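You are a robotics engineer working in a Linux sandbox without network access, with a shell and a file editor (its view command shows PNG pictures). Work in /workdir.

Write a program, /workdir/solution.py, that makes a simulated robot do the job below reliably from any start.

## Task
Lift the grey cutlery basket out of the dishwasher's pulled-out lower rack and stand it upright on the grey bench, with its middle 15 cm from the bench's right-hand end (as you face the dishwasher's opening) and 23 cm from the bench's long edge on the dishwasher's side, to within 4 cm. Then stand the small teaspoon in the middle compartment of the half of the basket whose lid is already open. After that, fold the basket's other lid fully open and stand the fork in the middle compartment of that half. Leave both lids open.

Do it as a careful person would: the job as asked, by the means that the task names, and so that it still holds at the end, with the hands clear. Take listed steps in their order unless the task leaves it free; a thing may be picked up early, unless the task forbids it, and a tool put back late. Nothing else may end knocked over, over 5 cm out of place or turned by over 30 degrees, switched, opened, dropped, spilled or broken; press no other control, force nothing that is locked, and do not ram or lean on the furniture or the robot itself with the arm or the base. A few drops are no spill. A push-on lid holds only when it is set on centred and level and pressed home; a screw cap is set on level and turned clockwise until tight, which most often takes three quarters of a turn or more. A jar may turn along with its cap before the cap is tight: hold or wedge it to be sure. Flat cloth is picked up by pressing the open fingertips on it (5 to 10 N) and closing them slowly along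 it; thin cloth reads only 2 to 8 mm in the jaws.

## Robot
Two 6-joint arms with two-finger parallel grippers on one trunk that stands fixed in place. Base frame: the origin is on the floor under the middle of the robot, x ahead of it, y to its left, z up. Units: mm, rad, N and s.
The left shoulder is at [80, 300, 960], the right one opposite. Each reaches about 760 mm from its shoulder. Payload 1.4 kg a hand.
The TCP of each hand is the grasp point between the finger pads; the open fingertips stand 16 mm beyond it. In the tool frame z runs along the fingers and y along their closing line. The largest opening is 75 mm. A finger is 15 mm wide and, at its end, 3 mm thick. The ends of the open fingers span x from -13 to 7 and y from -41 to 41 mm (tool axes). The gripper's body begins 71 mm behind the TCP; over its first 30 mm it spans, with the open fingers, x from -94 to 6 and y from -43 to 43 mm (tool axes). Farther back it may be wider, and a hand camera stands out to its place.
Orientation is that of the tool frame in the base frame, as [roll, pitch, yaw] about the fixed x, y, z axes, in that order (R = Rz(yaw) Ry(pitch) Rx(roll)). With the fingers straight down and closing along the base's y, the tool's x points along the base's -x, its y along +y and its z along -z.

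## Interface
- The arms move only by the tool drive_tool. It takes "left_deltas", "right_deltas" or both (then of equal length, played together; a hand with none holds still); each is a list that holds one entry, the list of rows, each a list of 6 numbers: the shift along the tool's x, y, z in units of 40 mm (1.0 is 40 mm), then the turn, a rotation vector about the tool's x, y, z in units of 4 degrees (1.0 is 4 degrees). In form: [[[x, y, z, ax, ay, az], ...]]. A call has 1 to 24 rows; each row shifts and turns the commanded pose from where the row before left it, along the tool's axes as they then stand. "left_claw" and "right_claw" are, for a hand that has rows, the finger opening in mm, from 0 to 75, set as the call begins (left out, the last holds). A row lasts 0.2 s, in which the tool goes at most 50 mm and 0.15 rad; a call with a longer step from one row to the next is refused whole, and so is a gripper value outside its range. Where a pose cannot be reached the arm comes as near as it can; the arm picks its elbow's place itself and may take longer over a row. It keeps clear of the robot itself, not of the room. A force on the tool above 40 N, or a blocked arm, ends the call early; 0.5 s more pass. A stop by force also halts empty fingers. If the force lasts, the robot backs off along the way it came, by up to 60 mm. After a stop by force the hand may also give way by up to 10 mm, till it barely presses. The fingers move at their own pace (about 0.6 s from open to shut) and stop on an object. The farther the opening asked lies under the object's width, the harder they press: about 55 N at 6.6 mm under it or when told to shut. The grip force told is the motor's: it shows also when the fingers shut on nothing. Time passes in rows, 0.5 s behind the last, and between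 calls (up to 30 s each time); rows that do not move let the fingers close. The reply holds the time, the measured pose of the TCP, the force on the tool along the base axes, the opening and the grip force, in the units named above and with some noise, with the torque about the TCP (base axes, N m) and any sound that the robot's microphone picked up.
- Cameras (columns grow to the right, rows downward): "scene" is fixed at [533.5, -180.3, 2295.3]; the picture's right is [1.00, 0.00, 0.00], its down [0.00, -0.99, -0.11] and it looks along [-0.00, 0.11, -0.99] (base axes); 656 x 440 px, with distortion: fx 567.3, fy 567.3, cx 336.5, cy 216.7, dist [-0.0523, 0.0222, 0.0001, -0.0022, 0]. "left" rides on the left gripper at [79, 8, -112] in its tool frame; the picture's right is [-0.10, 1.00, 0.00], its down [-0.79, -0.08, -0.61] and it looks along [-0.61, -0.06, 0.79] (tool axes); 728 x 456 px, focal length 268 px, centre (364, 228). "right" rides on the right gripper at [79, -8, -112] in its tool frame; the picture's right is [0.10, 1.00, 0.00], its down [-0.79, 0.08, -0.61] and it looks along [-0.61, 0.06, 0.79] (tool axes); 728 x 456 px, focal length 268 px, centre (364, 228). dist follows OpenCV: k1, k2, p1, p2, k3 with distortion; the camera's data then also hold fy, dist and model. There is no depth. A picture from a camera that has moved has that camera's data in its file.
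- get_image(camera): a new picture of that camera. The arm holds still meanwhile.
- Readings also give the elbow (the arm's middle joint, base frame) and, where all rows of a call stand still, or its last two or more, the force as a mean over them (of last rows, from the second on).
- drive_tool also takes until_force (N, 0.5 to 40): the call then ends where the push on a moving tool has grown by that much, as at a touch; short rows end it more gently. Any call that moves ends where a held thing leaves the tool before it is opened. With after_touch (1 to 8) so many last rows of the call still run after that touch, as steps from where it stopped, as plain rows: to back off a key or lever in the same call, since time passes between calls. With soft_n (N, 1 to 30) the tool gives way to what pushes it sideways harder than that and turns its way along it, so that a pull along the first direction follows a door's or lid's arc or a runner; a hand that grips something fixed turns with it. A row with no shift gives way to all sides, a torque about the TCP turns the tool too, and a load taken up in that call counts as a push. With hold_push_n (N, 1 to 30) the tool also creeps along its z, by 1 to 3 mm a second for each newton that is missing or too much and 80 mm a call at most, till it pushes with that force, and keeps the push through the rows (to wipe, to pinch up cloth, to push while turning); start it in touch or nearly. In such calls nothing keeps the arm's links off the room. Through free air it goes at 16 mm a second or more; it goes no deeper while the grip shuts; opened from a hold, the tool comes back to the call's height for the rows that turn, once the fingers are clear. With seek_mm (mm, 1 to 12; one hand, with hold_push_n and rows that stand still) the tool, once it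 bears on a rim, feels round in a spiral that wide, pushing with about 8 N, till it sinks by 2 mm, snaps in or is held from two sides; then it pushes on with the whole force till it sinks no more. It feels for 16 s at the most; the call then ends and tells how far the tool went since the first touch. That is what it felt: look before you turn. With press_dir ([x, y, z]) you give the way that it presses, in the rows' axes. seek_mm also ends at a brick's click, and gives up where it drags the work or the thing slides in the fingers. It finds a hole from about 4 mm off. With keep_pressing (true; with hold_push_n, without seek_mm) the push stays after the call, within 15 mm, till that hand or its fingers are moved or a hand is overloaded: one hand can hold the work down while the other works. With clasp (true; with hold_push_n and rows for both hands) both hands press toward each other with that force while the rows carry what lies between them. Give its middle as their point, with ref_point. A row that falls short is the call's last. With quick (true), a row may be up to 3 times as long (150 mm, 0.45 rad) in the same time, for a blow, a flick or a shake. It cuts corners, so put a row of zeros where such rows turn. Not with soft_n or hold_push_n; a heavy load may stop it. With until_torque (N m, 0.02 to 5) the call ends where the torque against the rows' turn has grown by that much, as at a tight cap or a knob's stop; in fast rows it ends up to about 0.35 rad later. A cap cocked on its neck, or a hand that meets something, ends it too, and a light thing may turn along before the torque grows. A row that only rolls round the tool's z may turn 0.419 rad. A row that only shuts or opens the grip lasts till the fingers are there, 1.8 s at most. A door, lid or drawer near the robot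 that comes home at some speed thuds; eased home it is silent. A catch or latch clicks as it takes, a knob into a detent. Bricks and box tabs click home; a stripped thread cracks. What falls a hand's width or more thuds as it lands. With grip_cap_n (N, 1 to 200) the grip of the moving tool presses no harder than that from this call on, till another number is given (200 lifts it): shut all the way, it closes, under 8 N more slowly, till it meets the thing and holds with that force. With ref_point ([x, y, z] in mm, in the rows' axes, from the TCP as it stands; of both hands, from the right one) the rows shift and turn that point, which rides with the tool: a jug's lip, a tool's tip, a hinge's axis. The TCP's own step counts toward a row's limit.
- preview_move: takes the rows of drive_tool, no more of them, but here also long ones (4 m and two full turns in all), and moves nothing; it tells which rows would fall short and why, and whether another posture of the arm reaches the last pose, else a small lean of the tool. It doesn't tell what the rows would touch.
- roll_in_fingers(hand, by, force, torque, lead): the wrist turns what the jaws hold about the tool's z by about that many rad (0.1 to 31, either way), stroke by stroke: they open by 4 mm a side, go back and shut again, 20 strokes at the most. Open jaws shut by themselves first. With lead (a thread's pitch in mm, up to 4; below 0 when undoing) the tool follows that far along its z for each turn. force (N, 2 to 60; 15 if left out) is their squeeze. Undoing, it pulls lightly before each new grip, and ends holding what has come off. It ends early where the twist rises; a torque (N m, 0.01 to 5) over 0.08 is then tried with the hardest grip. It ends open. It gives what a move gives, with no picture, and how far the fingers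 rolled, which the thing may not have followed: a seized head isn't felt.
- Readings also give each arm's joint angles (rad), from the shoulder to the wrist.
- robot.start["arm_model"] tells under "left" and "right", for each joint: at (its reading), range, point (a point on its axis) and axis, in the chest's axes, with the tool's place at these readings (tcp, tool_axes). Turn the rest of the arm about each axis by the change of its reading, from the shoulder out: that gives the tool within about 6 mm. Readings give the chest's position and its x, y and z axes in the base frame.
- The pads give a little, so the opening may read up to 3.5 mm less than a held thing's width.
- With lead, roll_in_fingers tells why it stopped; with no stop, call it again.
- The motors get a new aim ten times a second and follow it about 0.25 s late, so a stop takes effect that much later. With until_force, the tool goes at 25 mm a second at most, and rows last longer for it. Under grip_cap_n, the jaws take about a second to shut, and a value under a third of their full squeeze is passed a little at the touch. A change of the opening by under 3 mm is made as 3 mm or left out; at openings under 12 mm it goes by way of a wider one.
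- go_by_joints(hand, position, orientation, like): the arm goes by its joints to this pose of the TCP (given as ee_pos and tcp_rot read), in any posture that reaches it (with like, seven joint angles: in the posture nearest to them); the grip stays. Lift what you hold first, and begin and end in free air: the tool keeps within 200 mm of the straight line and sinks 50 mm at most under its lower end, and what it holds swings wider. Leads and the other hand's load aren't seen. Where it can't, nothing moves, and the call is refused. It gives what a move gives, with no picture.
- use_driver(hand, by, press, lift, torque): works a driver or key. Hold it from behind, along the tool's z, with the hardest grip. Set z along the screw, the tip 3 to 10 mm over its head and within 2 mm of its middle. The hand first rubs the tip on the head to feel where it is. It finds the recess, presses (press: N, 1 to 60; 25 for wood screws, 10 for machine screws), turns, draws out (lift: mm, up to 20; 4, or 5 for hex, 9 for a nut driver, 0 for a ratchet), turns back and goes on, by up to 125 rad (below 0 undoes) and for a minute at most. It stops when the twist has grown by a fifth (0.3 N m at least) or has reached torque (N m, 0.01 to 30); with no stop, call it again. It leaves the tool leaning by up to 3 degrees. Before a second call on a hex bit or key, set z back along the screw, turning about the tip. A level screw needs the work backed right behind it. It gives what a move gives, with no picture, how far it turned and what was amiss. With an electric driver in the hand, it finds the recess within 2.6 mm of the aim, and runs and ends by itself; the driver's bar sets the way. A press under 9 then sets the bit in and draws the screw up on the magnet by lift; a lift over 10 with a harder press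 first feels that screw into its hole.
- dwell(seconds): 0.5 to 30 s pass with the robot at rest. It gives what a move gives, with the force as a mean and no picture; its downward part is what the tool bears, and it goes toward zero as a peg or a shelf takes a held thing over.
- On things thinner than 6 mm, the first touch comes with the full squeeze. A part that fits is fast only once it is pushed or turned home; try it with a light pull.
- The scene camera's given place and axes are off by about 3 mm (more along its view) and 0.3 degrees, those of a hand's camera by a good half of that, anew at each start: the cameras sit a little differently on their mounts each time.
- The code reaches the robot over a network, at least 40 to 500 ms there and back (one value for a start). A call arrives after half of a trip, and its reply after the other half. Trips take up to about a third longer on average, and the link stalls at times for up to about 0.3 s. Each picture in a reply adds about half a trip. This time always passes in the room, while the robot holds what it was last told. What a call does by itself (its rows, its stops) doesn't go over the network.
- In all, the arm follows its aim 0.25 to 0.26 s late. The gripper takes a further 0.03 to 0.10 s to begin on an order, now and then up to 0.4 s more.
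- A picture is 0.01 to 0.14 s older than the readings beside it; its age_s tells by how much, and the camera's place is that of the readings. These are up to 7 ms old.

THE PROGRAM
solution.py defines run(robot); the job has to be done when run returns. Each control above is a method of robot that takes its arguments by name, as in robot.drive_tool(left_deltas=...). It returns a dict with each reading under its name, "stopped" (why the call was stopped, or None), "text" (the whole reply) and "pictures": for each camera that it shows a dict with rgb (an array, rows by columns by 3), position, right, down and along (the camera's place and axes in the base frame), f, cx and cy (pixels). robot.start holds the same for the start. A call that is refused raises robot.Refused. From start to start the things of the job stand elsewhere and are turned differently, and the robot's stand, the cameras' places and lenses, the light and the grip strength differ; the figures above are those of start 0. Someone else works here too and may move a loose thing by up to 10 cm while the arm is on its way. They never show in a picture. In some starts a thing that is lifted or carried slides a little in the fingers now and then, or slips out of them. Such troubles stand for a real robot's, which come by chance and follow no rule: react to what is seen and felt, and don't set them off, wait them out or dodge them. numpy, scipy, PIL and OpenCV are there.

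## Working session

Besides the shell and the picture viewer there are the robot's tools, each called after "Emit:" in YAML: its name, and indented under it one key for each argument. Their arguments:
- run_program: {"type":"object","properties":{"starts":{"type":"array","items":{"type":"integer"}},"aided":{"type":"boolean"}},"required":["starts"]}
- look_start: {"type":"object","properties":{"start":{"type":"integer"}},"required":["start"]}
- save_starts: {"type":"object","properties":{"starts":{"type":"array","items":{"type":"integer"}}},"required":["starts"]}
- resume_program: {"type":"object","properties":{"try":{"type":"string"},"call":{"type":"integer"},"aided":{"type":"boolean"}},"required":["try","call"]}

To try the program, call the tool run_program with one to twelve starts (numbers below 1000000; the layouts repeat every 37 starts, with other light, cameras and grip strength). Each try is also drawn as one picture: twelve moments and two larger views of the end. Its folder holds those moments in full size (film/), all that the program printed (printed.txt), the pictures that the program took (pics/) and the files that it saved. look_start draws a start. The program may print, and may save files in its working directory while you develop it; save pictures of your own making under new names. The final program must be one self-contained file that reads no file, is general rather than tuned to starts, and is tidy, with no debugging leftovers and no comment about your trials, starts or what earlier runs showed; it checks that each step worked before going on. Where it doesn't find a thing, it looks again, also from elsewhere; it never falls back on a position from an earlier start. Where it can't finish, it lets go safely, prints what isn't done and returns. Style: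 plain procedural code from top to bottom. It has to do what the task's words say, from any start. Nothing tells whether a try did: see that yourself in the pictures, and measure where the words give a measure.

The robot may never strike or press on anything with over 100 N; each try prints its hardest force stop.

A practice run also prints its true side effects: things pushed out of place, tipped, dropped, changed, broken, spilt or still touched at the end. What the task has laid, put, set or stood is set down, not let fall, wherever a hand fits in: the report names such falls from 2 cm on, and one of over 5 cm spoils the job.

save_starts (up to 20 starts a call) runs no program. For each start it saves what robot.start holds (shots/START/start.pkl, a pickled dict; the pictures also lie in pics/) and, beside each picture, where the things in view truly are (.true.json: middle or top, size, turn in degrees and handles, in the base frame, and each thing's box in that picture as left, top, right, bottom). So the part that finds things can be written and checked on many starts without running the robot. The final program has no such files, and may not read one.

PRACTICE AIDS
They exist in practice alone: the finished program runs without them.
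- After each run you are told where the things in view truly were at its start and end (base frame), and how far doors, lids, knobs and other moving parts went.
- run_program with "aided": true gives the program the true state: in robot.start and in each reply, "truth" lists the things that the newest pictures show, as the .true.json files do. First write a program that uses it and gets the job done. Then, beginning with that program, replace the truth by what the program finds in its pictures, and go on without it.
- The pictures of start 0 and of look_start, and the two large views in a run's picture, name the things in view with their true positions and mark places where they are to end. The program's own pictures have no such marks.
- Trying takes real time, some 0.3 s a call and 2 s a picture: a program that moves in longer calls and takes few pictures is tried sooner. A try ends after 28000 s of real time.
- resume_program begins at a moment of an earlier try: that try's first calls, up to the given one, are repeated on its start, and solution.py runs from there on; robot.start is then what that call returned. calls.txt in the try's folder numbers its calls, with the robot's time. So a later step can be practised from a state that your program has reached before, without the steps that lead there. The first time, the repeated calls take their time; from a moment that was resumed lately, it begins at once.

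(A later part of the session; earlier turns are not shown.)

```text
basket off by [20.9 20.9  0.1]
Done.

start 1011: the program ran to its end; ended at 913 s after 518 calls; force stops 0; side effects: none; picture: runs/042_start1011/film.png
truly, at the start (base frame, mm): cutlery basket middle [746.0, -286.0, 946.0], turned 165.0 degrees; loading bench top [1050.0, 35.0, 710.0], turned -180.0 degrees; teaspoon middle [393.0, 112.0, 717.0], turned 73.0 degrees; basket middle left well top [784.0, -296.0, 840.0], turned 165.0 degrees; right basket lid middle [699.0, -274.0, 965.0], turned to -0.0 degrees (shut 0.0, open 86.0); fork middle [332.0, 281.0, 721.0], turned -153.0 degrees; basket middle right well top [709.0, -276.0, 840.0], turned 165.0 degrees; steel dishwasher lower rack middle [760.0, -342.0, 880.0], slid to 525.0 (shut 0.0, open 525.0); left basket lid middle [760.0, -290.0, 1001.0], turned to 86.0 degrees (shut 0.0, open 86.0); steel dishwasher door middle [767.0, -316.0, 764.0], turned to 90.0 degrees (shut 0.0, open 90.0)
truly, at the end (base frame, mm): cutlery basket middle [382.0, -86.0, 819.0], turned -96.0 degrees; loading bench top [1050.0, 35.0, 710.0], turned -180.0 degrees; teaspoon middle [374.0, -20.0, 780.0], turned -27.0 degrees; right basket lid middle [380.0, -100.0, 874.0], turned to 86.0 degrees (shut 0.0, open 86.0); fork middle [401.0, -121.0, 807.0], turned -155.0 degrees; basket middle right well top [378.0, -125.0, 713.0], turned -96.0 degrees; left basket lid middle [383.0, -71.0, 874.0], turned to 85.9 degrees (shut 0.0, open 86.0)
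truly, parts that move: right basket lid turns from 0 (shut) to 86 (open) degrees: -0 at the start, -0 to 86 on the way, 86 at the end; steel dishwasher lower rack slides from 0 (shut) to 525 (open) mm: 525 at the start, 525 to 525 on the way, 525 at the end; left basket lid turns from 0 (shut) to 86 (open) degrees: 86 at the start, 85.7 to 86 on the way, 85.9 at the end; steel dishwasher door turns from 0 (shut) to 90 (open) degrees: 90 at the start, 90 to 90 on the way, 90 at the end; steel dishwasher tablet cover slides from 0 (shut) to 66 (open) mm: 66 at the start, 66 to 66 on the way, 66 at the end; steel dishwasher cover release key slides from 0 (shut) to 2 (open) mm: -0 at the start, -0 to -0 on the way, -0 at the end
', np.float64(0.4), array([339., 209.])), ('fork', np.float64(0.12), array([271., 303.])), ('fork', np.float64(0.12), array([303., 297.])), ('fork', np.float64(0.1), array([312., 186.]))]
basket off by [-4.2 19.2  0. ]
fork options 14r56/-56 14r64/-56 13r64/-72 13r56/-72 10r56/-72u 10r48/-72u 10r56/-56u 10r48/-56u 10r64/-56u 10r64/-72u [ -4.2  11.   -1.8 -17.1 -17.8 -23.1  -4.9 -10.2  -4.1 -10.2]
relay fork 18.95277498926811 left [343.7 218.1 710. ] 120.3 [ 0.  0. -1.] 0.0
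fork seen [338.1 211.3 705.9] 121.35698629234938
fork tracked [339.1 205.8 708.6] 121.83109234864436 0.3864269729295215
440 touch l t 792.9 p [348.5 187.1 720.9] err [-2.2 -0.1  6.3] [ 0.2  0.3 -0.2] F [-2.3, 2.2, 7.4] open 49.9
sits [-22.    0.1  11.9] [-22.   0.  16.] 7.4
in hand 0.56 [-0.1 -0.1 -0.2] [ 0.  -0.   0.3]
basket off by [-4.1 19.2  0. ]
fork options 14r56/-56 14r64/-56 13r64/-72 13r56/-72 10r56/-72u 10r48/-72u 10r48/-56u 10r56/-56u 10r64/-56u 10r64/-72u [   4.2   19.     6.7   -8.7   -9.4  -14.7   -1.8    3.5 -255.2 -255.2]
fork seen [353.3 218.  715.8] 118.78989721019848
fork tracked [353.2 221.2 715.8] 118.98781883929597 0.29200241185955944
480 touch r t 850.9 p [383.9 170.1 732.7] err [1.4 1.6 8.2] [ 0.6 -0.3  0.3] F [-9.6, -9.7, 5.3] open 50.2
sits [-58.1  -2.8  17.1] [-60.3   0.   18.8] 9.6
in hand 0.6 [ 0.7  0.5 -0.3] [0.2 0.1 0.7]
basket seen [-1.7 -0.  -4.5] [ 81.2 -52.3  23. ]
in hand 0.52 [-4.1 -0.2 -0. ] [ 0.5 -0.1 -0.2]
basket seen [-0.7  4.  -3.2] [ 71.9 -75.   23. ]
standing 13.757492065429688 [ 60.1 -18.6 162.1] 0
basket seen [-1.9  0.7 -0.2] [  67.6 -124.6   23. ]
497 foot [ 54.1  -4.9 134.4] r t 876.2 p [ 359.  -141.8  992.1] err [0.4 0.5 1. ] [-0.  -0.1  0.2] F [-2.9, 1.6, -0.8] open 9.6
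498 foot [54.3 -4.8 98.8] r t 877.6 p [ 359.5 -141.9  956.5] err [1.  0.4 0.5] [-0.1  0.1  0.2] F [-1.1, 1.1, 3.4] open 9.6
499 foot [53.5 -4.8 58.7] r t 879.0 p [ 359.4 -141.2  916.4] err [0.8 1.1 0.4] [-0.1  0.1  0.4] F [0.1, 0.1, 2.2] open 9.6
500 foot [52.2 -3.4 22.8] r t 880.4 p [ 360.6 -140.2  880.5] err [ 2.   2.1 -0.5] [-0.   0.   0.5] F [1.4, -0.3, 2.5] open 9.6
505 touch [47.   6.7 10.2] 26 r t 884.4 p [ 366.6 -138.1  867.3] err [8.  4.2 6.3] [ 0.6 -1.7  0.6] F [-1.0, 0.4, 4.5] open 9.6
basket off by [-4.1 19.4  0. ]
basket seen [-2.5  6.  -6.2] [ 79.1 -65.9  24. ]
lid 1 86.5 0.46965975 [264.   -2.4 340. ]
basket off by [-4.  19.1  0. ]
basket seen [-5.2  4.8  1.6] [72.9 18.  24. ]
lid -1 91.0 0.7953043 [-254.2    6.   288.2]
basket off by [-4.1 19.2  0. ]
Done.

start 1023: the program ran to its end; ended at 374 s after 216 calls; force stops 0; side effects: none; picture: runs/042_start1023/film.png
truly, at the start (base frame, mm): cutlery basket middle [696.0, -236.0, 946.0], turned 165.0 degrees; loading bench top [1000.0, 85.0, 710.0], turned -180.0 degrees; teaspoon middle [278.0, 169.0, 717.0], turned -91.0 degrees; right basket lid middle [649.0, -224.0, 965.0], turned to -0.0 degrees (shut 0.0, open 86.0); fork middle [333.0, 355.0, 721.0], turned -134.0 degrees; basket middle right well top [659.0, -226.0, 840.0], turned 165.0 degrees; steel dishwasher lower rack middle [710.0, -292.0, 880.0], slid to 525.0 (shut 0.0, open 525.0); left basket lid middle [710.0, -240.0, 1001.0], turned to 86.0 degrees (shut 0.0, open 86.0); steel dishwasher door middle [717.0, -266.0, 764.0], turned to 90.0 degrees (shut 0.0, open 90.0)
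truly, at the end (base frame, mm): cutlery basket middle [331.0, -44.0, 819.0], turned -103.0 degrees; loading bench top [1000.0, 85.0, 710.0], turned -180.0 degrees; teaspoon middle [334.0, -5.0, 779.0], turned 57.0 degrees; basket middle left well top [340.0, -6.0, 713.0], turned -103.0 degrees; right basket lid middle [328.0, -58.0, 874.0], turned to 86.0 degrees (shut 0.0, open 86.0); fork middle [318.0, -77.0, 810.0], turned -92.0 degrees; basket middle right well top [322.0, -82.0, 713.0], turned -103.0 degrees; left basket lid middle [335.0, -30.0, 874.0], turned to 86.0 degrees (shut 0.0, open 86.0)
truly, parts that move: right basket lid turns from 0 (shut) to 86 (open) degrees: -0 at the start, -0 to 86 on the way, 86 at the end; steel dishwasher lower rack slides from 0 (shut) to 525 (open) mm: 525 at the start, 525 to 525 on the way, 525 at the end; left basket lid turns from 0 (shut) to 86 (open) degrees: 86 at the start, 83.8 to 86 on the way, 86 at the end; steel dishwasher door turns from 0 (shut) to 90 (open) degrees: 90 at the start, 90 to 90 on the way, 90 at the end; steel dishwasher tablet cover slides from 0 (shut) to 66 (open) mm: 66 at the start, 66 to 66 on the way, 66 at the end; steel dishwasher cover release key slides from 0 (shut) to 2 (open) mm: -0 at the start, -0 to -0 on the way, -0 at the end
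7.1 p [317.7 -79.9 911.8] err [1.9 0.5 2.5] [-0.3 -0.6  0.1] F [-1.3, -1.8, 0.6] open 0.0
basket off by [-1.1  8.6  0.2]
basket seen [-0.8  1.5  4.2] [ 79.4 -48.4  24. ]
lid 1 84.25 0.5342718 [212.7  13.9 331.6]
basket off by [-1.1  8.6  0.1]
fork options 14r64/-56 13r64/-72 13r56/-72 13r56/-56 13r74/-56 10r64/-56u 10r56/-56u 10r48/-56u 9r48/-72u [-255.2 -255.2 -255.2 -255.2 -255.2 -255.2 -255.2 -255.2 -255.2]
relay fork 20.26845676761145 left [362.2 317.8 710. ] 59.8 [ 0.  0. -1.] 0.0
fork seen [331.3 359.6 711.9] -134.1289339889972
fork tracked [333.3 357.9 712.8] -134.07768916455248 0.3606882036601338
136 touch l t 251.0 p [369.3 396.3 725.3] err [-0.9  0.3  6.5] [-0.   0.1 -0.1] F [-2.1, -0.5, 5.9] open 49.5
sits [-53.3  -0.9  12.5] [-53.   0.  16.] 9.2
in hand 0.41 [ 1.8 -0.5  0. ] [ 0.1 -0.1 -0.3]
basket off by [-1.   8.6  0.2]
fork options 14r64/-56 13r64/-72 13r56/-72 13r56/-56 13r74/-56 10r64/-56u 10r56/-72u 10r56/-56u 10r48/-56u 9r48/-72u [-245.8 -245.2 -245.9 -246.5 -245.5 -255.2   27.4    9.    30.    30. ]
fork seen [347.5 311.1 715.1] 58.791704258745646
fork tracked [345.  306.3 711.8] 59.15630413163005 0.3400709993217812
177 touch r t 311.4 p [310.9 247.6 725.7] err [1.3 0.5 9.4] [-0.1 -0.1 -0. ] F [-3.2, -6.0, 5.3] open 50.0
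sits [-64.3  -0.5  15.1] [-68.9   0.   14.6] 9.8
in hand 0.0 [ 0. -0.  0.] [ 0. -0. -0.]
basket seen [ -2.3 -10.5   6.9] [ 82.7 -68.3  23. ]
in hand 0.0 [0. 0. 0.] [0. 0. 0.]
basket seen [ 1.4  6.8 -0.4] [ 90.8 -66.4  24. ]
standing 10.3873291015625 [ 68.9   7.2 173.5] 0
basket seen [ 1.1  4.4 -0.9] [ 82.  -70.1  24. ]
192 foot [ 57.9   2.  131.8] r t 335.4 p [ 320.1 -116.8 1014.4] err [ 0.2  0.  -0.5] [0.1 0.1 0.2] F [-0.5, 0.4, 1.3] open 9.8
194 foot [57.5  0.6 96.3] r t 337.6 p [ 319.4 -116.   978.9] err [-0.5  0.9 -1. ] [0.1 0.3 0.3] F [5.7, -2.3, -0.2] open 9.8
195 foot [58.1  2.5 55.3] r t 338.9 p [ 320.  -117.3  937.9] err [ 0.1 -0.4 -2. ] [ 0.1 -0.   0.1] F [-1.4, 0.8, 2.0] open 9.8
196 foot [57.6  2.3 20.3] r t 340.3 p [ 319.  -116.7  902.8] err [-0.9  0.1 -2.1] [ 0.1 -0.3  0.2] F [0.3, -0.1, 1.6] open 9.8
202 touch [50.   0.9  6.9] 26 r t 344.9 p [ 319.2 -114.5  889. ] err [-0.7  2.4  8.1] [ 2.  -0.4  0.2] F [0.7, 0.0, 4.8] open 9.8
basket off by [-0.9  8.6  0.1]
basket seen [-2.2 -0.8  5.7] [  68.9 -122.7   24. ]
lid 1 90.25 0.5366521 [213.6  -2.6 280.6]
basket off by [-1.   8.6  0.1]
basket seen [0.6 8.1 4. ] [77.5 23.  24. ]
lid -1 91.75 0.8228072 [-217.6   -0.   319.5]
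basket off by [-1.   8.6  0.1]
Done.

start 1052: the program ran to its end; ended at 542 s after 302 calls; force stops 0; side effects: none; picture: runs/042_start1052/film.png
truly, at the start (base frame, mm): cutlery basket middle [746.0, -286.0, 946.0], turned 165.0 degrees; loading bench top [1050.0, 35.0, 710.0], turned -180.0 degrees; teaspoon middle [463.0, 281.0, 717.0], turned 61.0 degrees; right basket lid middle [699.0, -274.0, 965.0], turned to -0.0 degrees (shut 0.0, open 86.0); fork middle [405.0, 75.0, 721.0], turned -169.0 degrees; steel dishwasher lower rack middle [760.0, -342.0, 880.0], slid to 525.0 (shut 0.0, open 525.0); left basket lid middle [760.0, -290.0, 1001.0], turned to 86.0 degrees (shut 0.0, open 86.0); steel dishwasher door middle [767.0, -316.0, 764.0], turned to 90.0 degrees (shut 0.0, open 90.0)
truly, at the end (base frame, mm): cutlery basket middle [382.0, -87.0, 819.0], turned -105.0 degrees; loading bench top [1050.0, 35.0, 710.0], turned -180.0 degrees; teaspoon middle [382.0, -48.0, 777.0], turned 24.0 degrees; right basket lid middle [378.0, -101.0, 874.0], turned to 86.0 degrees (shut 0.0, open 86.0); fork middle [375.0, -123.0, 809.0], turned -103.0 degrees; basket middle right well top [372.0, -124.0, 713.0], turned -105.0 degrees; left basket lid middle [386.0, -72.0, 874.0], turned to 85.9 degrees (shut 0.0, open 86.0)
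truly, parts that move: right basket lid turns from 0 (shut) to 86 (open) degrees: -0 at the start, -0 to 86 on the way, 86 at the end; steel dishwasher lower rack slides from 0 (shut) to 525 (open) mm: 525 at the start, 524.9 to 525 on the way, 524.9 at the end; left basket lid turns from 0 (shut) to 86 (open) degrees: 86 at the start, 85.8 to 86 on the way, 85.9 at the end; steel dishwasher door turns from 0 (shut) to 90 (open) degrees: 90 at the start, 90 to 90 on the way, 90 at the end; steel dishwasher tablet cover slides from 0 (shut) to 66 (open) mm: 66 at the start, 66 to 66 on the way, 66 at the end; steel dishwasher cover release key slides from 0 (shut) to 2 (open) mm: -0 at the start, -0 to -0 on the way, -0 at the end
.0, 2.1] open 0.0
basket off by [-2.1 20.   0. ]
basket seen [ 6.9  5.6 -0.5] [ 80.2 -35.7  24. ]
lid 1 85.0 0.50867707 [216.9   7.  333.6]
basket off by [-2. 20.  0.]
fork options 14r64/-56 14r56/-72 14r56/-56 13r64/-72 13r74/-56 10r56/-72u 10r48/-72u 10r56/-56u 10r48/-56u 10r64/-56u 10r64/-72u [-255.2 -255.2 -255.2 -255.2 -255.2 -255.2 -255.2 -255.2 -255.2 -255.2 -255.2]
relay fork 24.285324298280504 left [428.1 108.5 710. ] -14.89999999999999 [-0.1  0.  -1. ] 0.0
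fork seen [482.9 240.2 698.2] -120.24459637240591
fork tracked [486.4 236.3 698.3] -120.99541318128307 0.515869545525963
225 touch l t 423.3 p [503.5 258.  722.9] err [ 3.8 -0.4  9.3] [-0.2 -1.1  0.1] F [-1.5, -0.5, 3.0] open 49.9
sits [-27.8   3.8  24.3] [-25.7   0.   17.2] 7.8
in hand 0.71 [ 4.8 -0.4 -0.1] [-0.2 -0.1 -0.5]
basket off by [-2.1 20.   0. ]
fork options 14r64/-56 14r56/-72 14r56/-56 13r64/-72 13r74/-56 10r56/-72u 10r48/-72u 10r56/-56u 10r64/-56u 10r48/-56u 10r64/-72u [30.  30.  30.  30.  30.  30.  25.8 30.  25.1 30.  29.3]
fork seen [441.6 121.9 717.9] -13.80739731441711
fork tracked [436.8 124.  718.8] -14.532173653858903 0.17692158559300675
267 touch r t 481.1 p [378.7 139.8 735.7] err [ 0.4  0.6 12.3] [-0.2 -0.7 -0.5] F [-4.5, -8.0, 6.2] open 49.9
sits [-58.9   3.3  17.5] [-60.3   0.   18.8] 9.8
in hand 0.4 [4.1 1.6 0. ] [ 0.4 -0.1  0. ]
basket seen [ 6.4  2.7 -2.2] [ 73.4 -99.   22. ]
in hand 0.38 [-9.9  2.3  0. ] [ 0.  -0.   0.9]
basket seen [ 0.4 -1.6 -0.6] [ 66.  -95.9  24. ]
standing 13.495330810546875 [ 54.2   0.6 164.8] 0
basket seen [-0.9 -1.5  0.3] [ 66.1 -86.5  24. ]
281 foot [ 58.2   1.  131.6] r t 505.4 p [ 375.1 -142.4  997.1] err [-0.3  0.5 -0.4] [-0.3 -0.4  0.2] F [-3.7, 1.6, -1.5] open 9.8
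282 foot [58.9  0.3 97.2] r t 506.8 p [ 374.4 -142.8  962.7] err [-1.   0.2  0.2] [-0.4 -0.3  0.2] F [-0.3, 0.5, 0.4] open 9.8
283 foot [58.8  1.1 58.7] r t 508.4 p [ 374.4 -142.7  924.1] err [-0.9  0.3  1.6] [-0.4 -0.5  0.2] F [1.3, -0.7, 1.8] open 9.8
284 foot [58.8  1.7 22.6] r t 509.8 p [ 374.9 -142.9  888. ] err [-0.4  0.1  0.6] [-0.4 -0.5  0.2] F [0.7, -1.4, 2.5] open 9.8
289 touch [51.8  3.3  8.9] 26 r t 513.9 p [ 376.6 -139.9  874.4] err [1.3 3.1 6.9] [ 0.8 -1.1  0.9] F [-0.7, 0.8, 4.3] open 9.8
basket off by [-2. 20.  0.]
basket seen [ 5.4  3.3 -3.4] [ 62.5 -53.8  24. ]
lid 1 87.25 0.61605 [222.   -9.5 294.5]
basket off by [-2.  20.1  0. ]
basket seen [ -2.1 -13.7  -1. ] [75.5  0.8 24. ]
lid -1 89.5 0.83312327 [-257.1  -15.   327.8]
basket off by [-2. 20.  0.]
Done.

start 1067: the program ran to its end; ended at 434 s after 254 calls; force stops 0; side effects: none; picture: runs/042_start1067/film.png
truly, at the start (base frame, mm): cutlery basket middle [696.0, -236.0, 946.0], turned 165.0 degrees; loading bench top [1000.0, 85.0, 710.0], turned -180.0 degrees; teaspoon middle [529.0, 275.0, 717.0], turned -152.0 degrees; right basket lid middle [649.0, -224.0, 965.0], turned to -0.0 degrees (shut 0.0, open 86.0); fork middle [263.0, 296.0, 721.0], turned 17.0 degrees; basket middle right well top [659.0, -226.0, 840.0], turned 165.0 degrees; steel dishwasher lower rack middle [710.0, -292.0, 880.0], slid to 525.0 (shut 0.0, open 525.0); left basket lid middle [710.0, -240.0, 1001.0], turned to 86.0 degrees (shut 0.0, open 86.0); steel dishwasher door middle [717.0, -266.0, 764.0], turned to 90.0 degrees (shut 0.0, open 90.0)
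truly, at the end (base frame, mm): cutlery basket middle [337.0, -35.0, 819.0], turned -104.0 degrees; loading bench top [1000.0, 85.0, 710.0], turned -180.0 degrees; teaspoon middle [364.0, -1.0, 779.0], turned 104.0 degrees; basket middle left well top [346.0, 3.0, 713.0], turned -104.0 degrees; right basket lid middle [333.0, -49.0, 874.0], turned to 86.0 degrees (shut 0.0, open 86.0); fork middle [329.0, -73.0, 809.0], turned -111.0 degrees; left basket lid middle [340.0, -21.0, 874.0], turned to 86.0 degrees (shut 0.0, open 86.0)
truly, parts that move: right basket lid turns from 0 (shut) to 86 (open) degrees: -0 at the start, -0 to 86 on the way, 86 at the end; steel dishwasher lower rack slides from 0 (shut) to 525 (open) mm: 525 at the start, 525 to 525 on the way, 525 at the end; left basket lid turns from 0 (shut) to 86 (open) degrees: 86 at the start, 81.7 to 86 on the way, 86 at the end; steel dishwasher door turns from 0 (shut) to 90 (open) degrees: 90 at the start, 90 to 90 on the way, 90 at the end; steel dishwasher tablet cover slides from 0 (shut) to 66 (open) mm: 66 at the start, 66 to 66 on the way, 66 at the end; steel dishwasher cover release key slides from 0 (shut) to 2 (open) mm: -0 at the start, -0 to -0 on the way, -0 at the end; front cup shelf turns from 0 (shut) to 95 (open) degrees: -0 at the start, -0 to -0 on the way, -0 at the end
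.2 913.4] err [ 0.   0.6 -1.1] [0.  0.  0.4] F [0.0, -1.6, 0.2] open 0.0
basket off by [ 3.2 16.2  0.1]
basket seen [-1.1  3.1 -0.6] [ 74.1 -34.8  24. ]
lid 1 86.5 0.58089757 [210.4  13.8 333.1]
basket off by [ 3.2 16.2  0.1]
fork options 13r56/-56 13r64/-72 13r64/-56 13r74/-56 13r56/-72 10r56/-56u 10r48/-72u 10r48/-56u 10r64/-56u [ -68.9  -74.8  -62.4 -255.2  -80.5 -255.2  -53.4  -57.2 -255.2]
relay fork 9.949562072753906 left [292.2 272.5 710. ] 119.99999999999999 [-0.6  0.  -0.8] 0.0
fork seen [266.6 303.8 710. ] 16.812579725341926
fork tracked [263.4 302.2 713.4] 13.767123225791774 0.21056585249001672
177 touch l t 316.3 p [246.  298.1 736.4] err [ 0.6  0.3 18.1] [-0.3  1.3 -0.2] F [3.2, 1.3, 11.5] open 49.9
sits [-18.    0.6  22.9] [-18.5   0.   18.9] 14.4
in hand 0.46 [3.3 0.  0. ] [ 0.2 -0.   0.1]
basket off by [ 3.2 16.2  0.1]
fork options 13r56/-56 13r64/-72 13r64/-56 13r74/-56 13r56/-72 10r56/-56u 10r48/-72u 10r48/-56u 10r64/-56u [   2.6   10.    10.  -255.2   -1.9  -79.4   -6.2    5.2 -255.2]
fork seen [287.7 280.3 715.2] 117.64823926413416
fork tracked [290.1 277.8 717.1] 115.51291551394236 0.2280657995350866
216 touch r t 375.6 p [327.3 212.7 731.4] err [ 4.4  3.8 17.6] [ 0.8 -0.8 -0. ] F [-5.0, -6.5, 4.5] open 50.2
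sits [-74.5  -5.9  14.3] [-76.3   0.   18.8] 10.2
in hand 0.54 [ 0.1  2.7 -0.2] [-0.1  0.1  1.7]
basket seen [ 0.1  0.6 -0.8] [ 63.1 -72.1  23. ]
in hand 0.65 [-1.6 -0.3 -0.5] [-0.3  0.1  0.1]
basket seen [-0.  -1.6  0.7] [ 77.3 -64.2  24. ]
standing 13.574188232421875 [ 57.   -2.3 179.4] 0
basket seen [-1.7  0.4  0.7] [ 71.9 -71.   24. ]
231 foot [ 57.1  -1.  132.2] r t 395.9 p [ 325.6  -90.7 1014.5] err [1.3 0.7 0.2] [-0.1  0.   0.2] F [-1.7, 0.0, -2.7] open 10.2
233 foot [57.8 -1.  96.8] r t 398.1 p [325.3 -91.4 979.1] err [ 1.  -0.  -0.2] [-0.1  0.  -0. ] F [3.1, 0.9, 0.0] open 10.2
234 foot [59.4 -2.4 57.1] r t 399.6 p [323.7 -92.3 939.5] err [-0.6 -0.9  0.1] [-0.1  0.1 -0.2] F [-0.9, -0.5, 2.6] open 10.2
235 foot [59.5 -2.2 22.7] r t 401.0 p [323.7 -92.3 905.1] err [-0.6 -0.9  0.7] [-0.1  0.1 -0.4] F [-1.7, 0.2, 2.6] open 10.2
241 touch [53.5  2.7  4.1] 26 r t 405.8 p [326.8 -90.1 886.4] err [2.5 1.3 6.1] [ 0.7 -0.9 -0.2] F [-2.6, -1.0, 4.5] open 10.2
basket off by [ 3.1 16.5  0.1]
basket seen [-1.5  2.  -1.6] [ 61.1 -52.9  23. ]
lid 1 87.25 0.5939525 [216.9  -0.5 289.5]
basket off by [ 3.  16.2  0.1]
basket seen [3.9 5.8 6.9] [80.6 -7.3 24. ]
lid -1 90.25 0.7726998 [-207.4    7.4  354.9]
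basket off by [ 3.1 16.2  0.1]
Done.

start 1109: the program ran to its end; ended at 639 s after 329 calls; force stops 0; side effects: none; picture: runs/042_start1109/film.png
truly, at the start (base frame, mm): cutlery basket middle [696.0, -236.0, 946.0], turned 165.0 degrees; loading bench top [1000.0, 85.0, 710.0], turned -180.0 degrees; teaspoon middle [441.0, 156.0, 717.0], turned -153.0 degrees; right basket lid middle [649.0, -224.0, 965.0], turned to -0.0 degrees (shut 0.0, open 86.0); fork middle [265.0, 232.0, 721.0], turned 148.0 degrees; steel dishwasher lower rack middle [710.0, -292.0, 880.0], slid to 525.0 (shut 0.0, open 525.0); left basket lid middle [710.0, -240.0, 1001.0], turned to 86.0 degrees (shut 0.0, open 86.0); steel dishwasher door middle [717.0, -266.0, 764.0], turned to 90.0 degrees (shut 0.0, open 90.0)
truly, at the end (base frame, mm): cutlery basket middle [334.0, -45.0, 819.0], turned -105.0 degrees; loading bench top [1000.0, 85.0, 710.0], turned -180.0 degrees; teaspoon middle [337.0, 16.0, 779.0], turned -47.0 degrees; basket middle left well top [344.0, -7.0, 713.0], turned -105.0 degrees; right basket lid middle [330.0, -59.0, 874.0], turned to 86.0 degrees (shut 0.0, open 86.0); fork middle [326.0, -83.0, 809.0], turned -112.0 degrees; basket middle right well top [324.0, -83.0, 713.0], turned -105.0 degrees; left basket lid middle [338.0, -31.0, 874.0], turned to 86.0 degrees (shut 0.0, open 86.0)
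truly, parts that move: right basket lid turns from 0 (shut) to 86 (open) degrees: -0 at the start, -0 to 86 on the way, 86 at the end; steel dishwasher lower rack slides from 0 (shut) to 525 (open) mm: 525 at the start, 525 to 525 on the way, 525 at the end; left basket lid turns from 0 (shut) to 86 (open) degrees: 86 at the start, 85.5 to 86 on the way, 86 at the end; steel dishwasher door turns from 0 (shut) to 90 (open) degrees: 90 at the start, 90 to 90 on the way, 90 at the end; steel dishwasher tablet cover slides from 0 (shut) to 66 (open) mm: 66 at the start, 66 to 66 on the way, 66 at the end; steel dishwasher cover release key slides from 0 (shut) to 2 (open) mm: -0 at the start, -0 to -0 on the way, -0 at the end
 0.2]
228 swept r t 458.6 p [323.7 -82.3 908.8] err [ 0.4 -2.5 -2.9] [-0.6 -0.1 -0.2] F [-1.0, -2.6, 1.3] open 0.0
basket off by [ 1.  10.6  0.1]
basket seen [ 7.2 -1.7 -1.6] [ 84.2 -34.   24. ]
lid 1 85.75 0.48037753 [212.    4.2 335.9]
basket off by [ 1.1 10.6  0.1]
fork options 13r64/-72 13r56/-56 13r64/-56 13r74/-56 13r56/-72 10r48/-56u 10r48/-72u 10r56/-56u [-255.2 -255.2 -255.2 -255.2 -255.2 -255.2 -255.2 -255.2]
relay fork 11.365039825439453 left [285.9 253.5 710. ] 124.80000000000003 [ 0.  0. -1.] 0.0
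fork seen [262.3 224.4 704.5] 147.7707284793792
fork tracked [258.  223.9 704.6] 146.3893668889829 0.268953401489509
250 touch l t 507.0 p [302.1 195.5 723.9] err [-0.1  0.9  5.4] [-0.1 -0.  -0. ] F [-2.2, 1.8, 8.0] open 49.6
sits [-52.9  -0.4  19.4] [-53.   0.  16.] 9.2
in hand 0.38 [-2.4  2.7 -0.2] [-0.2 -0.  -0. ]
basket off by [ 1.1 10.5  0.1]
fork options 13r64/-72 13r56/-56 13r64/-56 13r74/-56 13r56/-72 10r48/-56u 10r56/-56u 10r48/-72u [11.2  2.4 11.4  1.4  3.4 10.6  3.1  0.4]
fork seen [296.7 254.7 722.4] 124.3852871087508
fork tracked [297.6 257.3 723.5] 122.28800130505991 0.22441843596594532
292 touch r t 572.8 p [340.8 197.1 736.7] err [ 2.4  4.3 20.4] [ 0.6 -0.5 -0.3] F [-0.2, -2.0, 5.1] open 50.2
sits [-72.1  -8.7  13. ] [-76.3   0.   18.8] 10.0
in hand 0.7 [-2.1  1.2 -0.2] [-0.   0.1  0.9]
basket seen [ 7.1 -3.5 -4.1] [ 81.5 -94.9  22. ]
in hand 0.62 [-1.7  0.1 -0.2] [-0.5  0.1  0.3]
basket seen [-0.3  1.   0.1] [ 88.5 -94.1  24. ]
standing 13.554168701171875 [ 62.9  -1.9 177.1] 0
basket seen [-0.8  0.3 -0.1] [  79.  -101.1   24. ]
307 foot [ 58.7  -2.1 132.2] r t 597.9 p [ 318.9 -109.1 1008.3] err [-0.   0.   0.2] [-0.2  0.2  0.1] F [-0.1, -0.8, 1.2] open 9.9
308 foot [58.8 -2.9 97.4] r t 599.5 p [ 318.1 -109.   973.5] err [-0.8  0.1  0.4] [-0.2  0.2  0.1] F [0.2, -2.3, 1.3] open 9.9
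309 foot [58.5 -2.1 57.2] r t 601.3 p [ 318.8 -108.9  933.3] err [-0.2  0.3  0.1] [-0.2  0.2 -0. ] F [-0.5, -0.3, 1.5] open 9.9
310 foot [57.5 -2.5 21.8] r t 602.9 p [ 318.4 -107.9  897.9] err [-0.6  1.2 -0.3] [-0.2  0.1  0. ] F [2.5, -0.7, 1.6] open 9.9
316 touch [50.8  3.1  5.4] 26 r t 609.0 p [ 321.7 -105.5  881.4] err [2.8 3.6 7.3] [ 0.7 -1.2  0.5] F [-0.2, -0.4, 6.1] open 9.9
basket off by [ 1.2 10.9  0.1]
basket seen [ 6.4 -2.  -4. ] [ 73.5 -65.4  24. ]
lid 1 88.0 0.57122135 [214.6 -12.7 293.8]
basket off by [ 0.9 10.8  0.1]
basket seen [-0.2 -3.8 -1.5] [78.5 32.9 24. ]
lid -1 91.75 0.8470099 [-268.2   -1.8  315.1]
basket off by [ 0.9 10.9  0.1]
Done.

start 1131: the program ran to its end; ended at 489 s after 273 calls; force stops 0; side effects: none; picture: runs/042_start1131/film.png
truly, at the start (base frame, mm): cutlery basket middle [696.0, -236.0, 946.0], turned 165.0 degrees; loading bench top [1000.0, 85.0, 710.0], turned -180.0 degrees; teaspoon middle [476.0, 231.0, 717.0], turned -117.0 degrees; basket middle left well top [734.0, -246.0, 840.0], turned 165.0 degrees; right basket lid middle [649.0, -224.0, 965.0], turned to -0.0 degrees (shut 0.0, open 86.0); fork middle [309.0, 191.0, 721.0], turned 81.0 degrees; basket middle right well top [659.0, -226.0, 840.0], turned 165.0 degrees; steel dishwasher lower rack middle [710.0, -292.0, 880.0], slid to 525.0 (shut 0.0, open 525.0); left basket lid middle [710.0, -240.0, 1001.0], turned to 86.0 degrees (shut 0.0, open 86.0); steel dishwasher door middle [717.0, -266.0, 764.0], turned to 90.0 degrees (shut 0.0, open 90.0)
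truly, at the end (base frame, mm): cutlery basket middle [335.0, -32.0, 819.0], turned -104.0 degrees; loading bench top [1000.0, 85.0, 710.0], turned -180.0 degrees; teaspoon middle [336.0, 6.0, 780.0], turned 45.0 degrees; right basket lid middle [331.0, -46.0, 874.0], turned to 86.0 degrees (shut 0.0, open 86.0); fork middle [328.0, -67.0, 809.0], turned -107.0 degrees; basket middle right well top [325.0, -69.0, 713.0], turned -104.0 degrees; left basket lid middle [338.0, -17.0, 874.0], turned to 86.0 degrees (shut 0.0, open 86.0)
truly, parts that move: right basket lid turns from 0 (shut) to 86 (open) degrees: -0 at the start, -0 to 86 on the way, 86 at the end; steel dishwasher lower rack slides from 0 (shut) to 525 (open) mm: 525 at the start, 525 to 525 on the way, 525 at the end; left basket lid turns from 0 (shut) to 86 (open) degrees: 86 at the start, 85.9 to 86 on the way, 86 at the end; steel dishwasher door turns from 0 (shut) to 90 (open) degrees: 90 at the start, 90 to 90 on the way, 90 at the end; steel dishwasher tablet cover slides from 0 (shut) to 66 (open) mm: 66 at the start, 66 to 66 on the way, 66 at the end; steel dishwasher cover release key slides from 0 (shut) to 2 (open) mm: -0 at the start, -0 to -0 on the way, -0 at the end
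.398455497757097
156 touch l t 311.6 p [311.9 167.3 733.5] err [ 3.4 -1.4  8. ] [-1.  -0.1  0.6] F [-3.0, 3.1, 9.8] open 49.6
sits [-23.6  -1.6  20.3] [-20.7   0.   18.8] 7.8
in hand 0.73 [ 1.4 -0.2 -0.1] [-0.  -0.1 -0.1]
basket off by [ 2.6 22.6  0.1]
fork options 14r64/-56 13r56/-72 13r64/-72 13r56/-56 12r74/-56 10r48/-72u 10r56/-56u 9r48/-56u [-145.6 -142.9 -141.  -147.8 -146.6  -17.2    2.3   -3.3]
relay fork 17.35272216796875 left [437.3 183.9 710. ] -4.900000000000002 [-0.1  0.  -1. ] 0.0
fork seen [355.  197.7 701.8] 30.218826700201053
fork tracked [351.1 197.2 703.2] 29.328967868676166 0.28404793145829077
192 touch l t 367.1 p [302.3 169.9 732.5] err [ 0.7  0.6 22. ] [-0.3  0.7  0.1] F [-1.8, 4.5, 20.7] open 49.8
sits [-55.9   0.6  29.4] [-56.7   0.   17.2] 9.8
in hand 0.0 [0. 0. 0.] [-0. -0.  0.]
basket off by [ 2.5 22.7  0.1]
fork options 14r64/-56 13r56/-72 13r64/-72 13r56/-56 12r74/-56 10r48/-72u 10r56/-56u 9r48/-56u [   5.5   18.2   11.3   18.6 -255.2   12.4 -255.2    6.7]
fork seen [415.1 192.7 705.5] -5.4823274063773555
fork tracked [408.4 189.  704.8] -5.072442837505433 0.30183632718229897
232 touch r t 425.3 p [330.1 199.6 718.5] err [-0.2  3.7  8.8] [ 0.3 -0.2  0.4] F [-1.5, -9.4, 4.7] open 49.9
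sits [-78.2   6.   13.5] [-78.5   0.   18.9] 10.3
in hand 0.61 [ 0.7 -4.5  0.1] [ 0.1  0.  -2.8]
basket seen [-4.7  2.1 12.4] [  58.3 -107.8   22. ]
in hand 0.67 [-0.9  0.2 -0. ] [ 0.1 -0.  -0.2]
basket seen [-2.5 -0.   4.7] [  67.2 -126.4   24. ]
standing 13.517791748046875 [ 58.9   1.  182.9] 0
basket seen [-0.5  1.8 -0.2] [  44.4 -129.5   24. ]
250 foot [ 58.4  -2.6 132.6] r t 452.0 p [ 314.2  -82.9 1033.2] err [-1.1 -0.1  0.6] [0.  0.1 0.2] F [1.2, -0.5, 0.8] open 10.3
251 foot [58.3 -1.8 98.5] r t 453.4 p [315.3 -82.6 999.1] err [-0.1  0.1  1.5] [-0.1  0.1  0.2] F [-0.2, -1.2, 1.7] open 10.3
252 foot [59.  -2.1 57.7] r t 454.9 p [314.7 -83.2 958.4] err [-0.7 -0.5  0.7] [-0.1  0.2  0.2] F [0.6, -0.1, 1.4] open 10.3
253 foot [58.4 -1.7 22. ] r t 456.4 p [315.  -82.7 922.6] err [-0.4 -0.  -0. ] [-0.1  0.1  0.1] F [1.3, 0.0, 2.3] open 10.3
260 touch [53.6  0.4 -0.7] 26 r t 462.4 p [316.5 -80.7 899.9] err [1.1 2.  5.3] [ 0.6 -0.5  0.4] F [-0.5, -0.4, 3.7] open 10.3
basket off by [ 2.8 22.8  0.1]
basket seen [-7.4  8.2 11.8] [ 71.1 -90.   24. ]
lid 1 87.25 0.48087603 [232.2  -4.6 347.4]
basket off by [ 2.3 22.9  0. ]
basket seen [ 8.7  5.9 -6.7] [ 84.1 -22.2  24. ]
lid -1 87.25 0.78314406 [-211.3  -72.   339.2]
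basket off by [ 2.5 22.8  0.1]
Done.

start 1163: the program ran to its end; ended at 650 s after 333 calls; force stops 0; side effects: none; picture: runs/042_start1163/film.png
truly, at the start (base frame, mm): cutlery basket middle [746.0, -286.0, 946.0], turned 165.0 degrees; loading bench top [1050.0, 35.0, 710.0], turned -180.0 degrees; teaspoon middle [463.0, 281.0, 717.0], turned 61.0 degrees; basket middle left well top [784.0, -296.0, 840.0], turned 165.0 degrees; right basket lid middle [699.0, -274.0, 965.0], turned to -0.0 degrees (shut 0.0, open 86.0); fork middle [405.0, 75.0, 721.0], turned -169.0 degrees; basket middle right well top [709.0, -276.0, 840.0], turned 165.0 degrees; steel dishwasher lower rack middle [760.0, -342.0, 880.0], slid to 525.0 (shut 0.0, open 525.0); left basket lid middle [760.0, -290.0, 1001.0], turned to 86.0 degrees (shut 0.0, open 86.0); steel dishwasher door middle [767.0, -316.0, 764.0], turned to 90.0 degrees (shut 0.0, open 90.0)
truly, at the end (base frame, mm): cutlery basket middle [381.0, -85.0, 819.0], turned -104.0 degrees; loading bench top [1050.0, 35.0, 710.0], turned -180.0 degrees; teaspoon middle [399.0, -26.0, 780.0], turned -88.0 degrees; basket middle left well top [391.0, -47.0, 713.0], turned -104.0 degrees; right basket lid middle [378.0, -99.0, 874.0], turned to 86.0 degrees (shut 0.0, open 86.0); fork middle [379.0, -117.0, 810.0], turned -110.0 degrees; basket middle right well top [372.0, -122.0, 713.0], turned -104.0 degrees; left basket lid middle [385.0, -70.0, 874.0], turned to 85.9 degrees (shut 0.0, open 86.0)
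truly, parts that move: right basket lid turns from 0 (shut) to 86 (open) degrees: -0 at the start, -0 to 86 on the way, 86 at the end; steel dishwasher lower rack slides from 0 (shut) to 525 (open) mm: 525 at the start, 525 to 525 on the way, 525 at the end; left basket lid turns from 0 (shut) to 86 (open) degrees: 86 at the start, 85.8 to 86 on the way, 85.9 at the end; steel dishwasher door turns from 0 (shut) to 90 (open) degrees: 90 at the start, 90 to 90 on the way, 90 at the end; steel dishwasher tablet cover slides from 0 (shut) to 66 (open) mm: 66 at the start, 66 to 66 on the way, 66 at the end; steel dishwasher cover release key slides from 0 (shut) to 2 (open) mm: -0 at the start, -0 to -0 on the way, -0 at the end; front cup shelf turns from 0 (shut) to 95 (open) degrees: -0 at the start, -0 to -0 on the way, -0 at the end
.1 -1.1  0.2] F [-7.4, 1.4, 3.1] open 50.0
sits [-48.7   1.6  16.1] [-45.   -3.   15.5] 8.9
in hand 0.45 [ 5.  -1.5 -0.3] [ 0.1  0.  -0.9]
basket off by [-3.  17.9 -0. ]
fork options 13r64/-72 13r56/-72 13r56/-56 13r74/-56 13r64/-56 10r56/-72u 10r48/-72u 10r64/-56u 10r64/-72u 10r48/-56u 10r56/-56u [-255.2 -255.2 -255.2 -255.2 -255.2 -255.2 -255.2 -255.2 -255.2 -255.2 -255.2]
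relay fork 35.00119400024414 left [445.4 133.1 710. ] -9.899999999999997 [-0.1  0.  -1. ] 0.0
fork seen [538.1 200.7 703.2] 90.21327445374568
fork tracked [533.4 202.7 703.6] 90.65328077096723 0.372514172497647
249 touch l t 532.6 p [532.8 146.5 720.6] err [-1.2  0.5  5.7] [0.4 0.3 0.1] F [1.4, 0.3, 4.2] open 49.7
sits [-56.3  -0.4  16.9] [-56.7   0.   17.2] 9.5
in hand 0.0 [0. 0. 0.] [-0.  0.  0.]
basket off by [-2.8 17.8 -0. ]
fork options 13r64/-72 13r56/-72 13r56/-56 13r74/-56 13r64/-56 10r56/-72u 10r48/-72u 10r64/-56u 10r64/-72u 10r48/-56u 10r56/-56u [30.  30.  30.  17.4 27.9 23.8 30.   3.2  8.9 30.  19. ]
fork seen [462.8 142.1 716.6] -9.965052181856498
fork tracked [461.  146.7 714.8] -11.189577923288212 0.23772828113572012
292 touch r t 589.8 p [384.4 165.6 737.7] err [ 0.4  3.8 18. ] [ 0.1 -0.9  0.1] F [-3.5, -8.5, 5.0] open 49.8
sits [-77.2   8.   23.4] [-78.5   0.   18.9] 10.2
in hand 0.69 [ 2.  -3.2 -0. ] [-0.2 -0.  -2. ]
basket seen [-1.  -7.5 -7.4] [  64.8 -158.3   22. ]
in hand 0.6 [-2.9  2.  -0.3] [-0.2  0.   1. ]
basket seen [ 4.1  4.1 -0.1] [ 77.8 -46.5  24. ]
standing 13.332977294921875 [ 61.1  -5.  186.1] 0
basket seen [2.5 1.8 0.8] [ 78.2 -52.9  24. ]
310 foot [ 58.   -2.4 135.3] r t 612.9 p [ 365.3 -146.6 1013.2] err [-0.6  0.4 -0.8] [-0.1  0.1  0.1] F [4.3, -0.2, 1.5] open 10.0
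312 foot [ 58.3  -1.7 100.1] r t 615.0 p [ 365.5 -147.4  978. ] err [-0.3 -0.4 -1. ] [0.1 0.  0.1] F [0.2, 1.1, 2.0] open 10.0
313 foot [57.1  0.1 60.3] r t 616.6 p [ 366.9 -146.8  938.2] err [ 1.   0.2 -0.8] [ 0.1 -0.2  0. ] F [0.4, 0.1, 1.7] open 10.0
314 foot [57.   0.3 26.1] r t 618.0 p [ 367.  -146.8  904. ] err [ 1.1  0.2 -0. ] [ 0.1 -0.2 -0. ] F [-0.3, 0.4, 2.6] open 10.0
320 touch [48.3  3.6  8.4] 26 r t 622.7 p [ 369.4 -142.9  886.1] err [3.5 4.1 6.1] [ 1.3 -1.2  0.8] F [-2.7, -1.4, 4.1] open 10.0
basket off by [-3.  17.7 -0. ]
basket seen [ 2.3 -2.5 -5.2] [ 84.  -18.8  24. ]
lid 1 83.5 0.44962603 [200.1  -4.  386.7]
basket off by [-2.9 17.8 -0. ]
basket seen [ -5.1 -11.9  -5.2] [ 76.3 -33.2  24. ]
lid -1 88.75 0.7729322 [-266.    15.5  360.2]
basket off by [-2.8 17.7 -0. ]
Done.
```

```bash
cd /workdir; head -c 5000 runs/042_start1090/printed.txt; echo; grep -h "lid shift" runs/042*/printed.txt; grep -c swept runs/042*/printed.txt; grep -h Setback runs/042*/printed.txt | sort | uniq -c
```

```text
find teaspoon [404.5 183.  710. ] [('teaspoon', np.float64(0.42), array([424., 185.])), ('fork', np.float64(0.21), array([246., 216.]))]
find fork [220.  207.1 710. ] [('fork', np.float64(0.45), array([231., 201.])), ('teaspoon', np.float64(0.21), array([412., 175.])), ('fork', np.float64(0.12), array([204., 181.])), ('fork', np.float64(0.09), array([276., 110.])), ('fork', np.float64(0.08), array([298., 112.]))]
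basket off by [ 362.2 -182.5  127. ]
stand [323.2 -38.4 710. ] -104.9 worth 22.615081787109375 22.615081787109375 10
carry right [-56.8  -5.    0. ] 1.0 6.0 [323.2 -38.4 710. ] -104.9 22.62208507476405
room for teaspoon 36.0 36.0 91.0844
room for fork 27.45263671875 6.5 55.75728
early relay fork 27.45263671875 left [295.2 257.6 710. ] 59.99999999999999 [-0.6  0.  -0.8] 0.0
fork seen [230.5 203.1 708.7] -55.6112400237852
fork tracked [236.6 209.4 708.7] -55.89789669686029 0.427411653303166
28 touch l t 93.3 p [226.8 223.5 732.5] err [ 0.7 -1.3  6.9] [0.1 0.5 0.2] F [-1.2, -0.9, 6.9] open 50.0
sits [-17.2  -0.2  23.9] [-18.5   0.   18.9] 15.5
in hand 0.28 [ 4.2 -2.  -0.1] [ 0.4 -0.1  1.9]
basket seen [ 4.4  2.8 -0.3] [ 67.3 -69.3  24. ]
lid 1 1.75 0.7898158 [304.  -35.3 275.9]
53 lifted r t 145.9 p [ 689.3 -231.  1216.4] err [  4.4  -0.1 -33.6] [-0.7  5.5  0.1] F [-5.6, 0.0, -6.5] open 13.0
Setback: the right arm was stopped in row 5 (right hand): the held thing left the tool; the commanded pose is now the measured one
   at call 56 t 159.6 ['place_basket', 'set_basket_down', 'glide', 'drive']
basket off by [ 32.9 252.2  -0.1]
shift 13 13 24.869697850114967 left [  0.  35. 205.] [ 0.   0.3 -0.9] room 22.615081787109375 [323.2 -38.4 722. ]
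basket seen None [0.  0.2 0. ]
Setback: the left hand does not see the basket where it was
   at call 63 t 171.6 ['place_basket', 'shift_basket', 'measure_basket', 'confirm_basket']
basket off by [ 30.9 254.4  -0.1]
shift 13 13 20.358185854701908 left [  0.  35. 205.] [ 0.   0.6 -0.8] room 22.615081787109375 [323.2 -38.4 722. ]
basket seen None [21.8 -5.7 10. ]
Setback: the left hand does not see the basket where it was
   at call 68 t 181.8 ['place_basket', 'shift_basket', 'measure_basket', 'confirm_basket']
basket off by [ 30.8 254.2  -0.1]
shift 13 13 22.499999999999993 left [  0.  35. 205.] [ 0.   0.5 -0.9] room 22.615081787109375 [323.2 -38.4 722. ]
basket seen None [ 33.9 -25.6  13. ]
Setback: the left hand does not see the basket where it was
   at call 73 t 192.3 ['place_basket', 'shift_basket', 'measure_basket', 'confirm_basket']
basket off by [ 32.9 252.4  -0. ]
shift 13 13 24.869697850114967 left [  0.  35. 205.] [ 0.   0.3 -0.9] room 22.615081787109375 [323.2 -38.4 722. ]
basket seen None [6.9 0.6 3. ]
Setback: the left hand does not see the basket where it was
   at call 78 t 204.6 ['place_basket', 'shift_basket', 'measure_basket', 'confirm_basket']
basket off by [ 33.  252.5  -0.1]
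shift 13 13 24.869697850114967 left [  0.  35. 205.] [ 0.   0.3 -0.9] room 22.615081787109375 [323.2 -38.4 722. ]
basket seen None [ 14.1 -10.6   2. ]
Setback: the left hand does not see the basket where it was
   at call 83 t 218.3 ['place_basket', 'shift_basket', 'measure_basket', 'confirm_basket']
Traceback (most recent call last):
  File "solution.py", line 1900, in run
    try: _run(_Spy(robot))
         ~~~~^^^^^^^^^^^^^
  File "solution.py", line 1867, in run
    while steps and attempt(*steps[0][1:]):
                    ~~~~~~~^^^^^^^^^^^^^^^
  File "solution.py", line 1848, in attempt
    _note(trouble)  #D
    ~~~~~^^^^^^^^^
  File "solution.py", line 1897, in _note
    if not isinstance(trouble, (Setback, WORLD['robot'].Refused)) or _SEEN.count(_SEEN[-1]) >= 5: raise trouble
                                                                                                  ^^^^^^^^^^^^^
  File "solution.py", line 1844, in attempt
    step(*args)
    ~~~~^^^^^^^
  File "solution.py", line 1444, in place_basket
    shift_basket()
    ~~~~~~~~~~~~^^
  File "solution.py", line 1390, in shift_basket
    measure_basket(hand, backed(from_above @ grip, 45))
    ~~~~~~~~~~~~~~^^^^^^^^^^^^^^^^^^^^^^^^^^^^^^^^^^^^^
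  File "solution.py", line 1139, in measure_basket
    confirm_basket(cam)
    ~~~~~~~~~~~~~~^^^^^
  File "solution.py", line 1125, in confirm_basket
    raise Setback('the %s hand does not see the basket where it was' % cam['name'])
<run_path>.Setback: the left hand does not see the basket where it was


lid shift 0.060492575 [12. -3.  3.] [0. 0. 0.]
lid shift 0.6753305 [-2.5 -2.8 -8.6] [1.9 0.9 0.5]
lid shift 0.64082503 [-4.2 -2.9 -8.8] [2.1 1.1 0.6]
lid shift 0.34067687 [4.3 1.3 3.5] [2.3 1.4 0.5]
lid shift 0.5741454 [-0.4  1.8  2.2] [2.6 1.1 0.5]
lid shift 0.5417979 [2.3 1.9 7. ] [2.3 0.5 0.2]
lid shift 0.5326675 [  3.4  -5.4 -14. ] [0.7 0.9 0. ]
lid shift 0.6633982 [ -3.2  -2.4 -13.8] [2.  0.7 0.4]
lid shift 0.034209043 [-2. -2.  2.] [0. 0. 0.]
lid shift 0.5392744 [2.  1.9 9.7] [2.4 1.1 0.4]
lid shift 0.096938774 [-14.3   0.6  -3.8] [2.7 6.  8.8]
lid shift 0.08751576 [-8.5 -0.1 -5.1] [4.6 0.8 1.6]
runs/042_start1011/printed.txt:1
runs/042_start1023/printed.txt:1
runs/042_start1045/printed.txt:1
runs/042_start1052/printed.txt:1
runs/042_start1067/printed.txt:1
runs/042_start1090/printed.txt:0
runs/042_start1109/printed.txt:1
runs/042_start1131/printed.txt:2
runs/042_start1163/printed.txt:1
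runs/042_start1186/printed.txt:1
runs/042_start134/printed.txt:1
runs/042_start59/printed.txt:1
      1     if not isinstance(trouble, (Setback, WORLD['robot'].Refused)) or _SEEN.count(_SEEN[-1]) >= 5: raise trouble
      1     raise Setback('the %s hand does not see the basket where it was' % cam['name'])
      1 <run_path>.Setback: the left hand does not see the basket where it was
      1 Setback: the fork is not where it was
      1 Setback: the left arm finds no place to look from
      1 Setback: the left arm was stopped in row 1 (left hand): the held thing left the tool; the commanded pose is now the measured one
      1 Setback: the left arm was stopped in row 4 (left hand): the held thing left the tool; the commanded pose is now the measured one
      2 Setback: the left arm was stopped in row 7 (left hand): the held thing left the tool; the commanded pose is now the measured one
      2 Setback: the left hand does not hold the teaspoon: it is 0.0 mm open
      1 Setback: the left hand does not hold the teaspoon: it is 1.4 mm open
      5 Setback: the left hand does not see the basket where it was
      1 Setback: the right arm was stopped in row 2 (right hand): the held thing left the tool; the commanded pose is now the measured one
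      1 Setback: the right arm was stopped in row 5 (right hand): the held thing left the tool; the commanded pose is now the measured one
      2 Setback: the right arm was stopped in row 6 (right hand): the held thing left the tool; the commanded pose is now the measured one
      1 Setback: the right arm was stopped in row 7 (right hand): the held thing left the tool; the commanded pose is now the measured one
      1 Setback: the right hand does not hold the basket: it is 27.4 mm open
      1 Setback: the right hand does not hold the basket: it is 27.7 mm open
      1 Setback: the right hand does not see the basket where it was
      3 Setback: the teaspoon is not where it was
```

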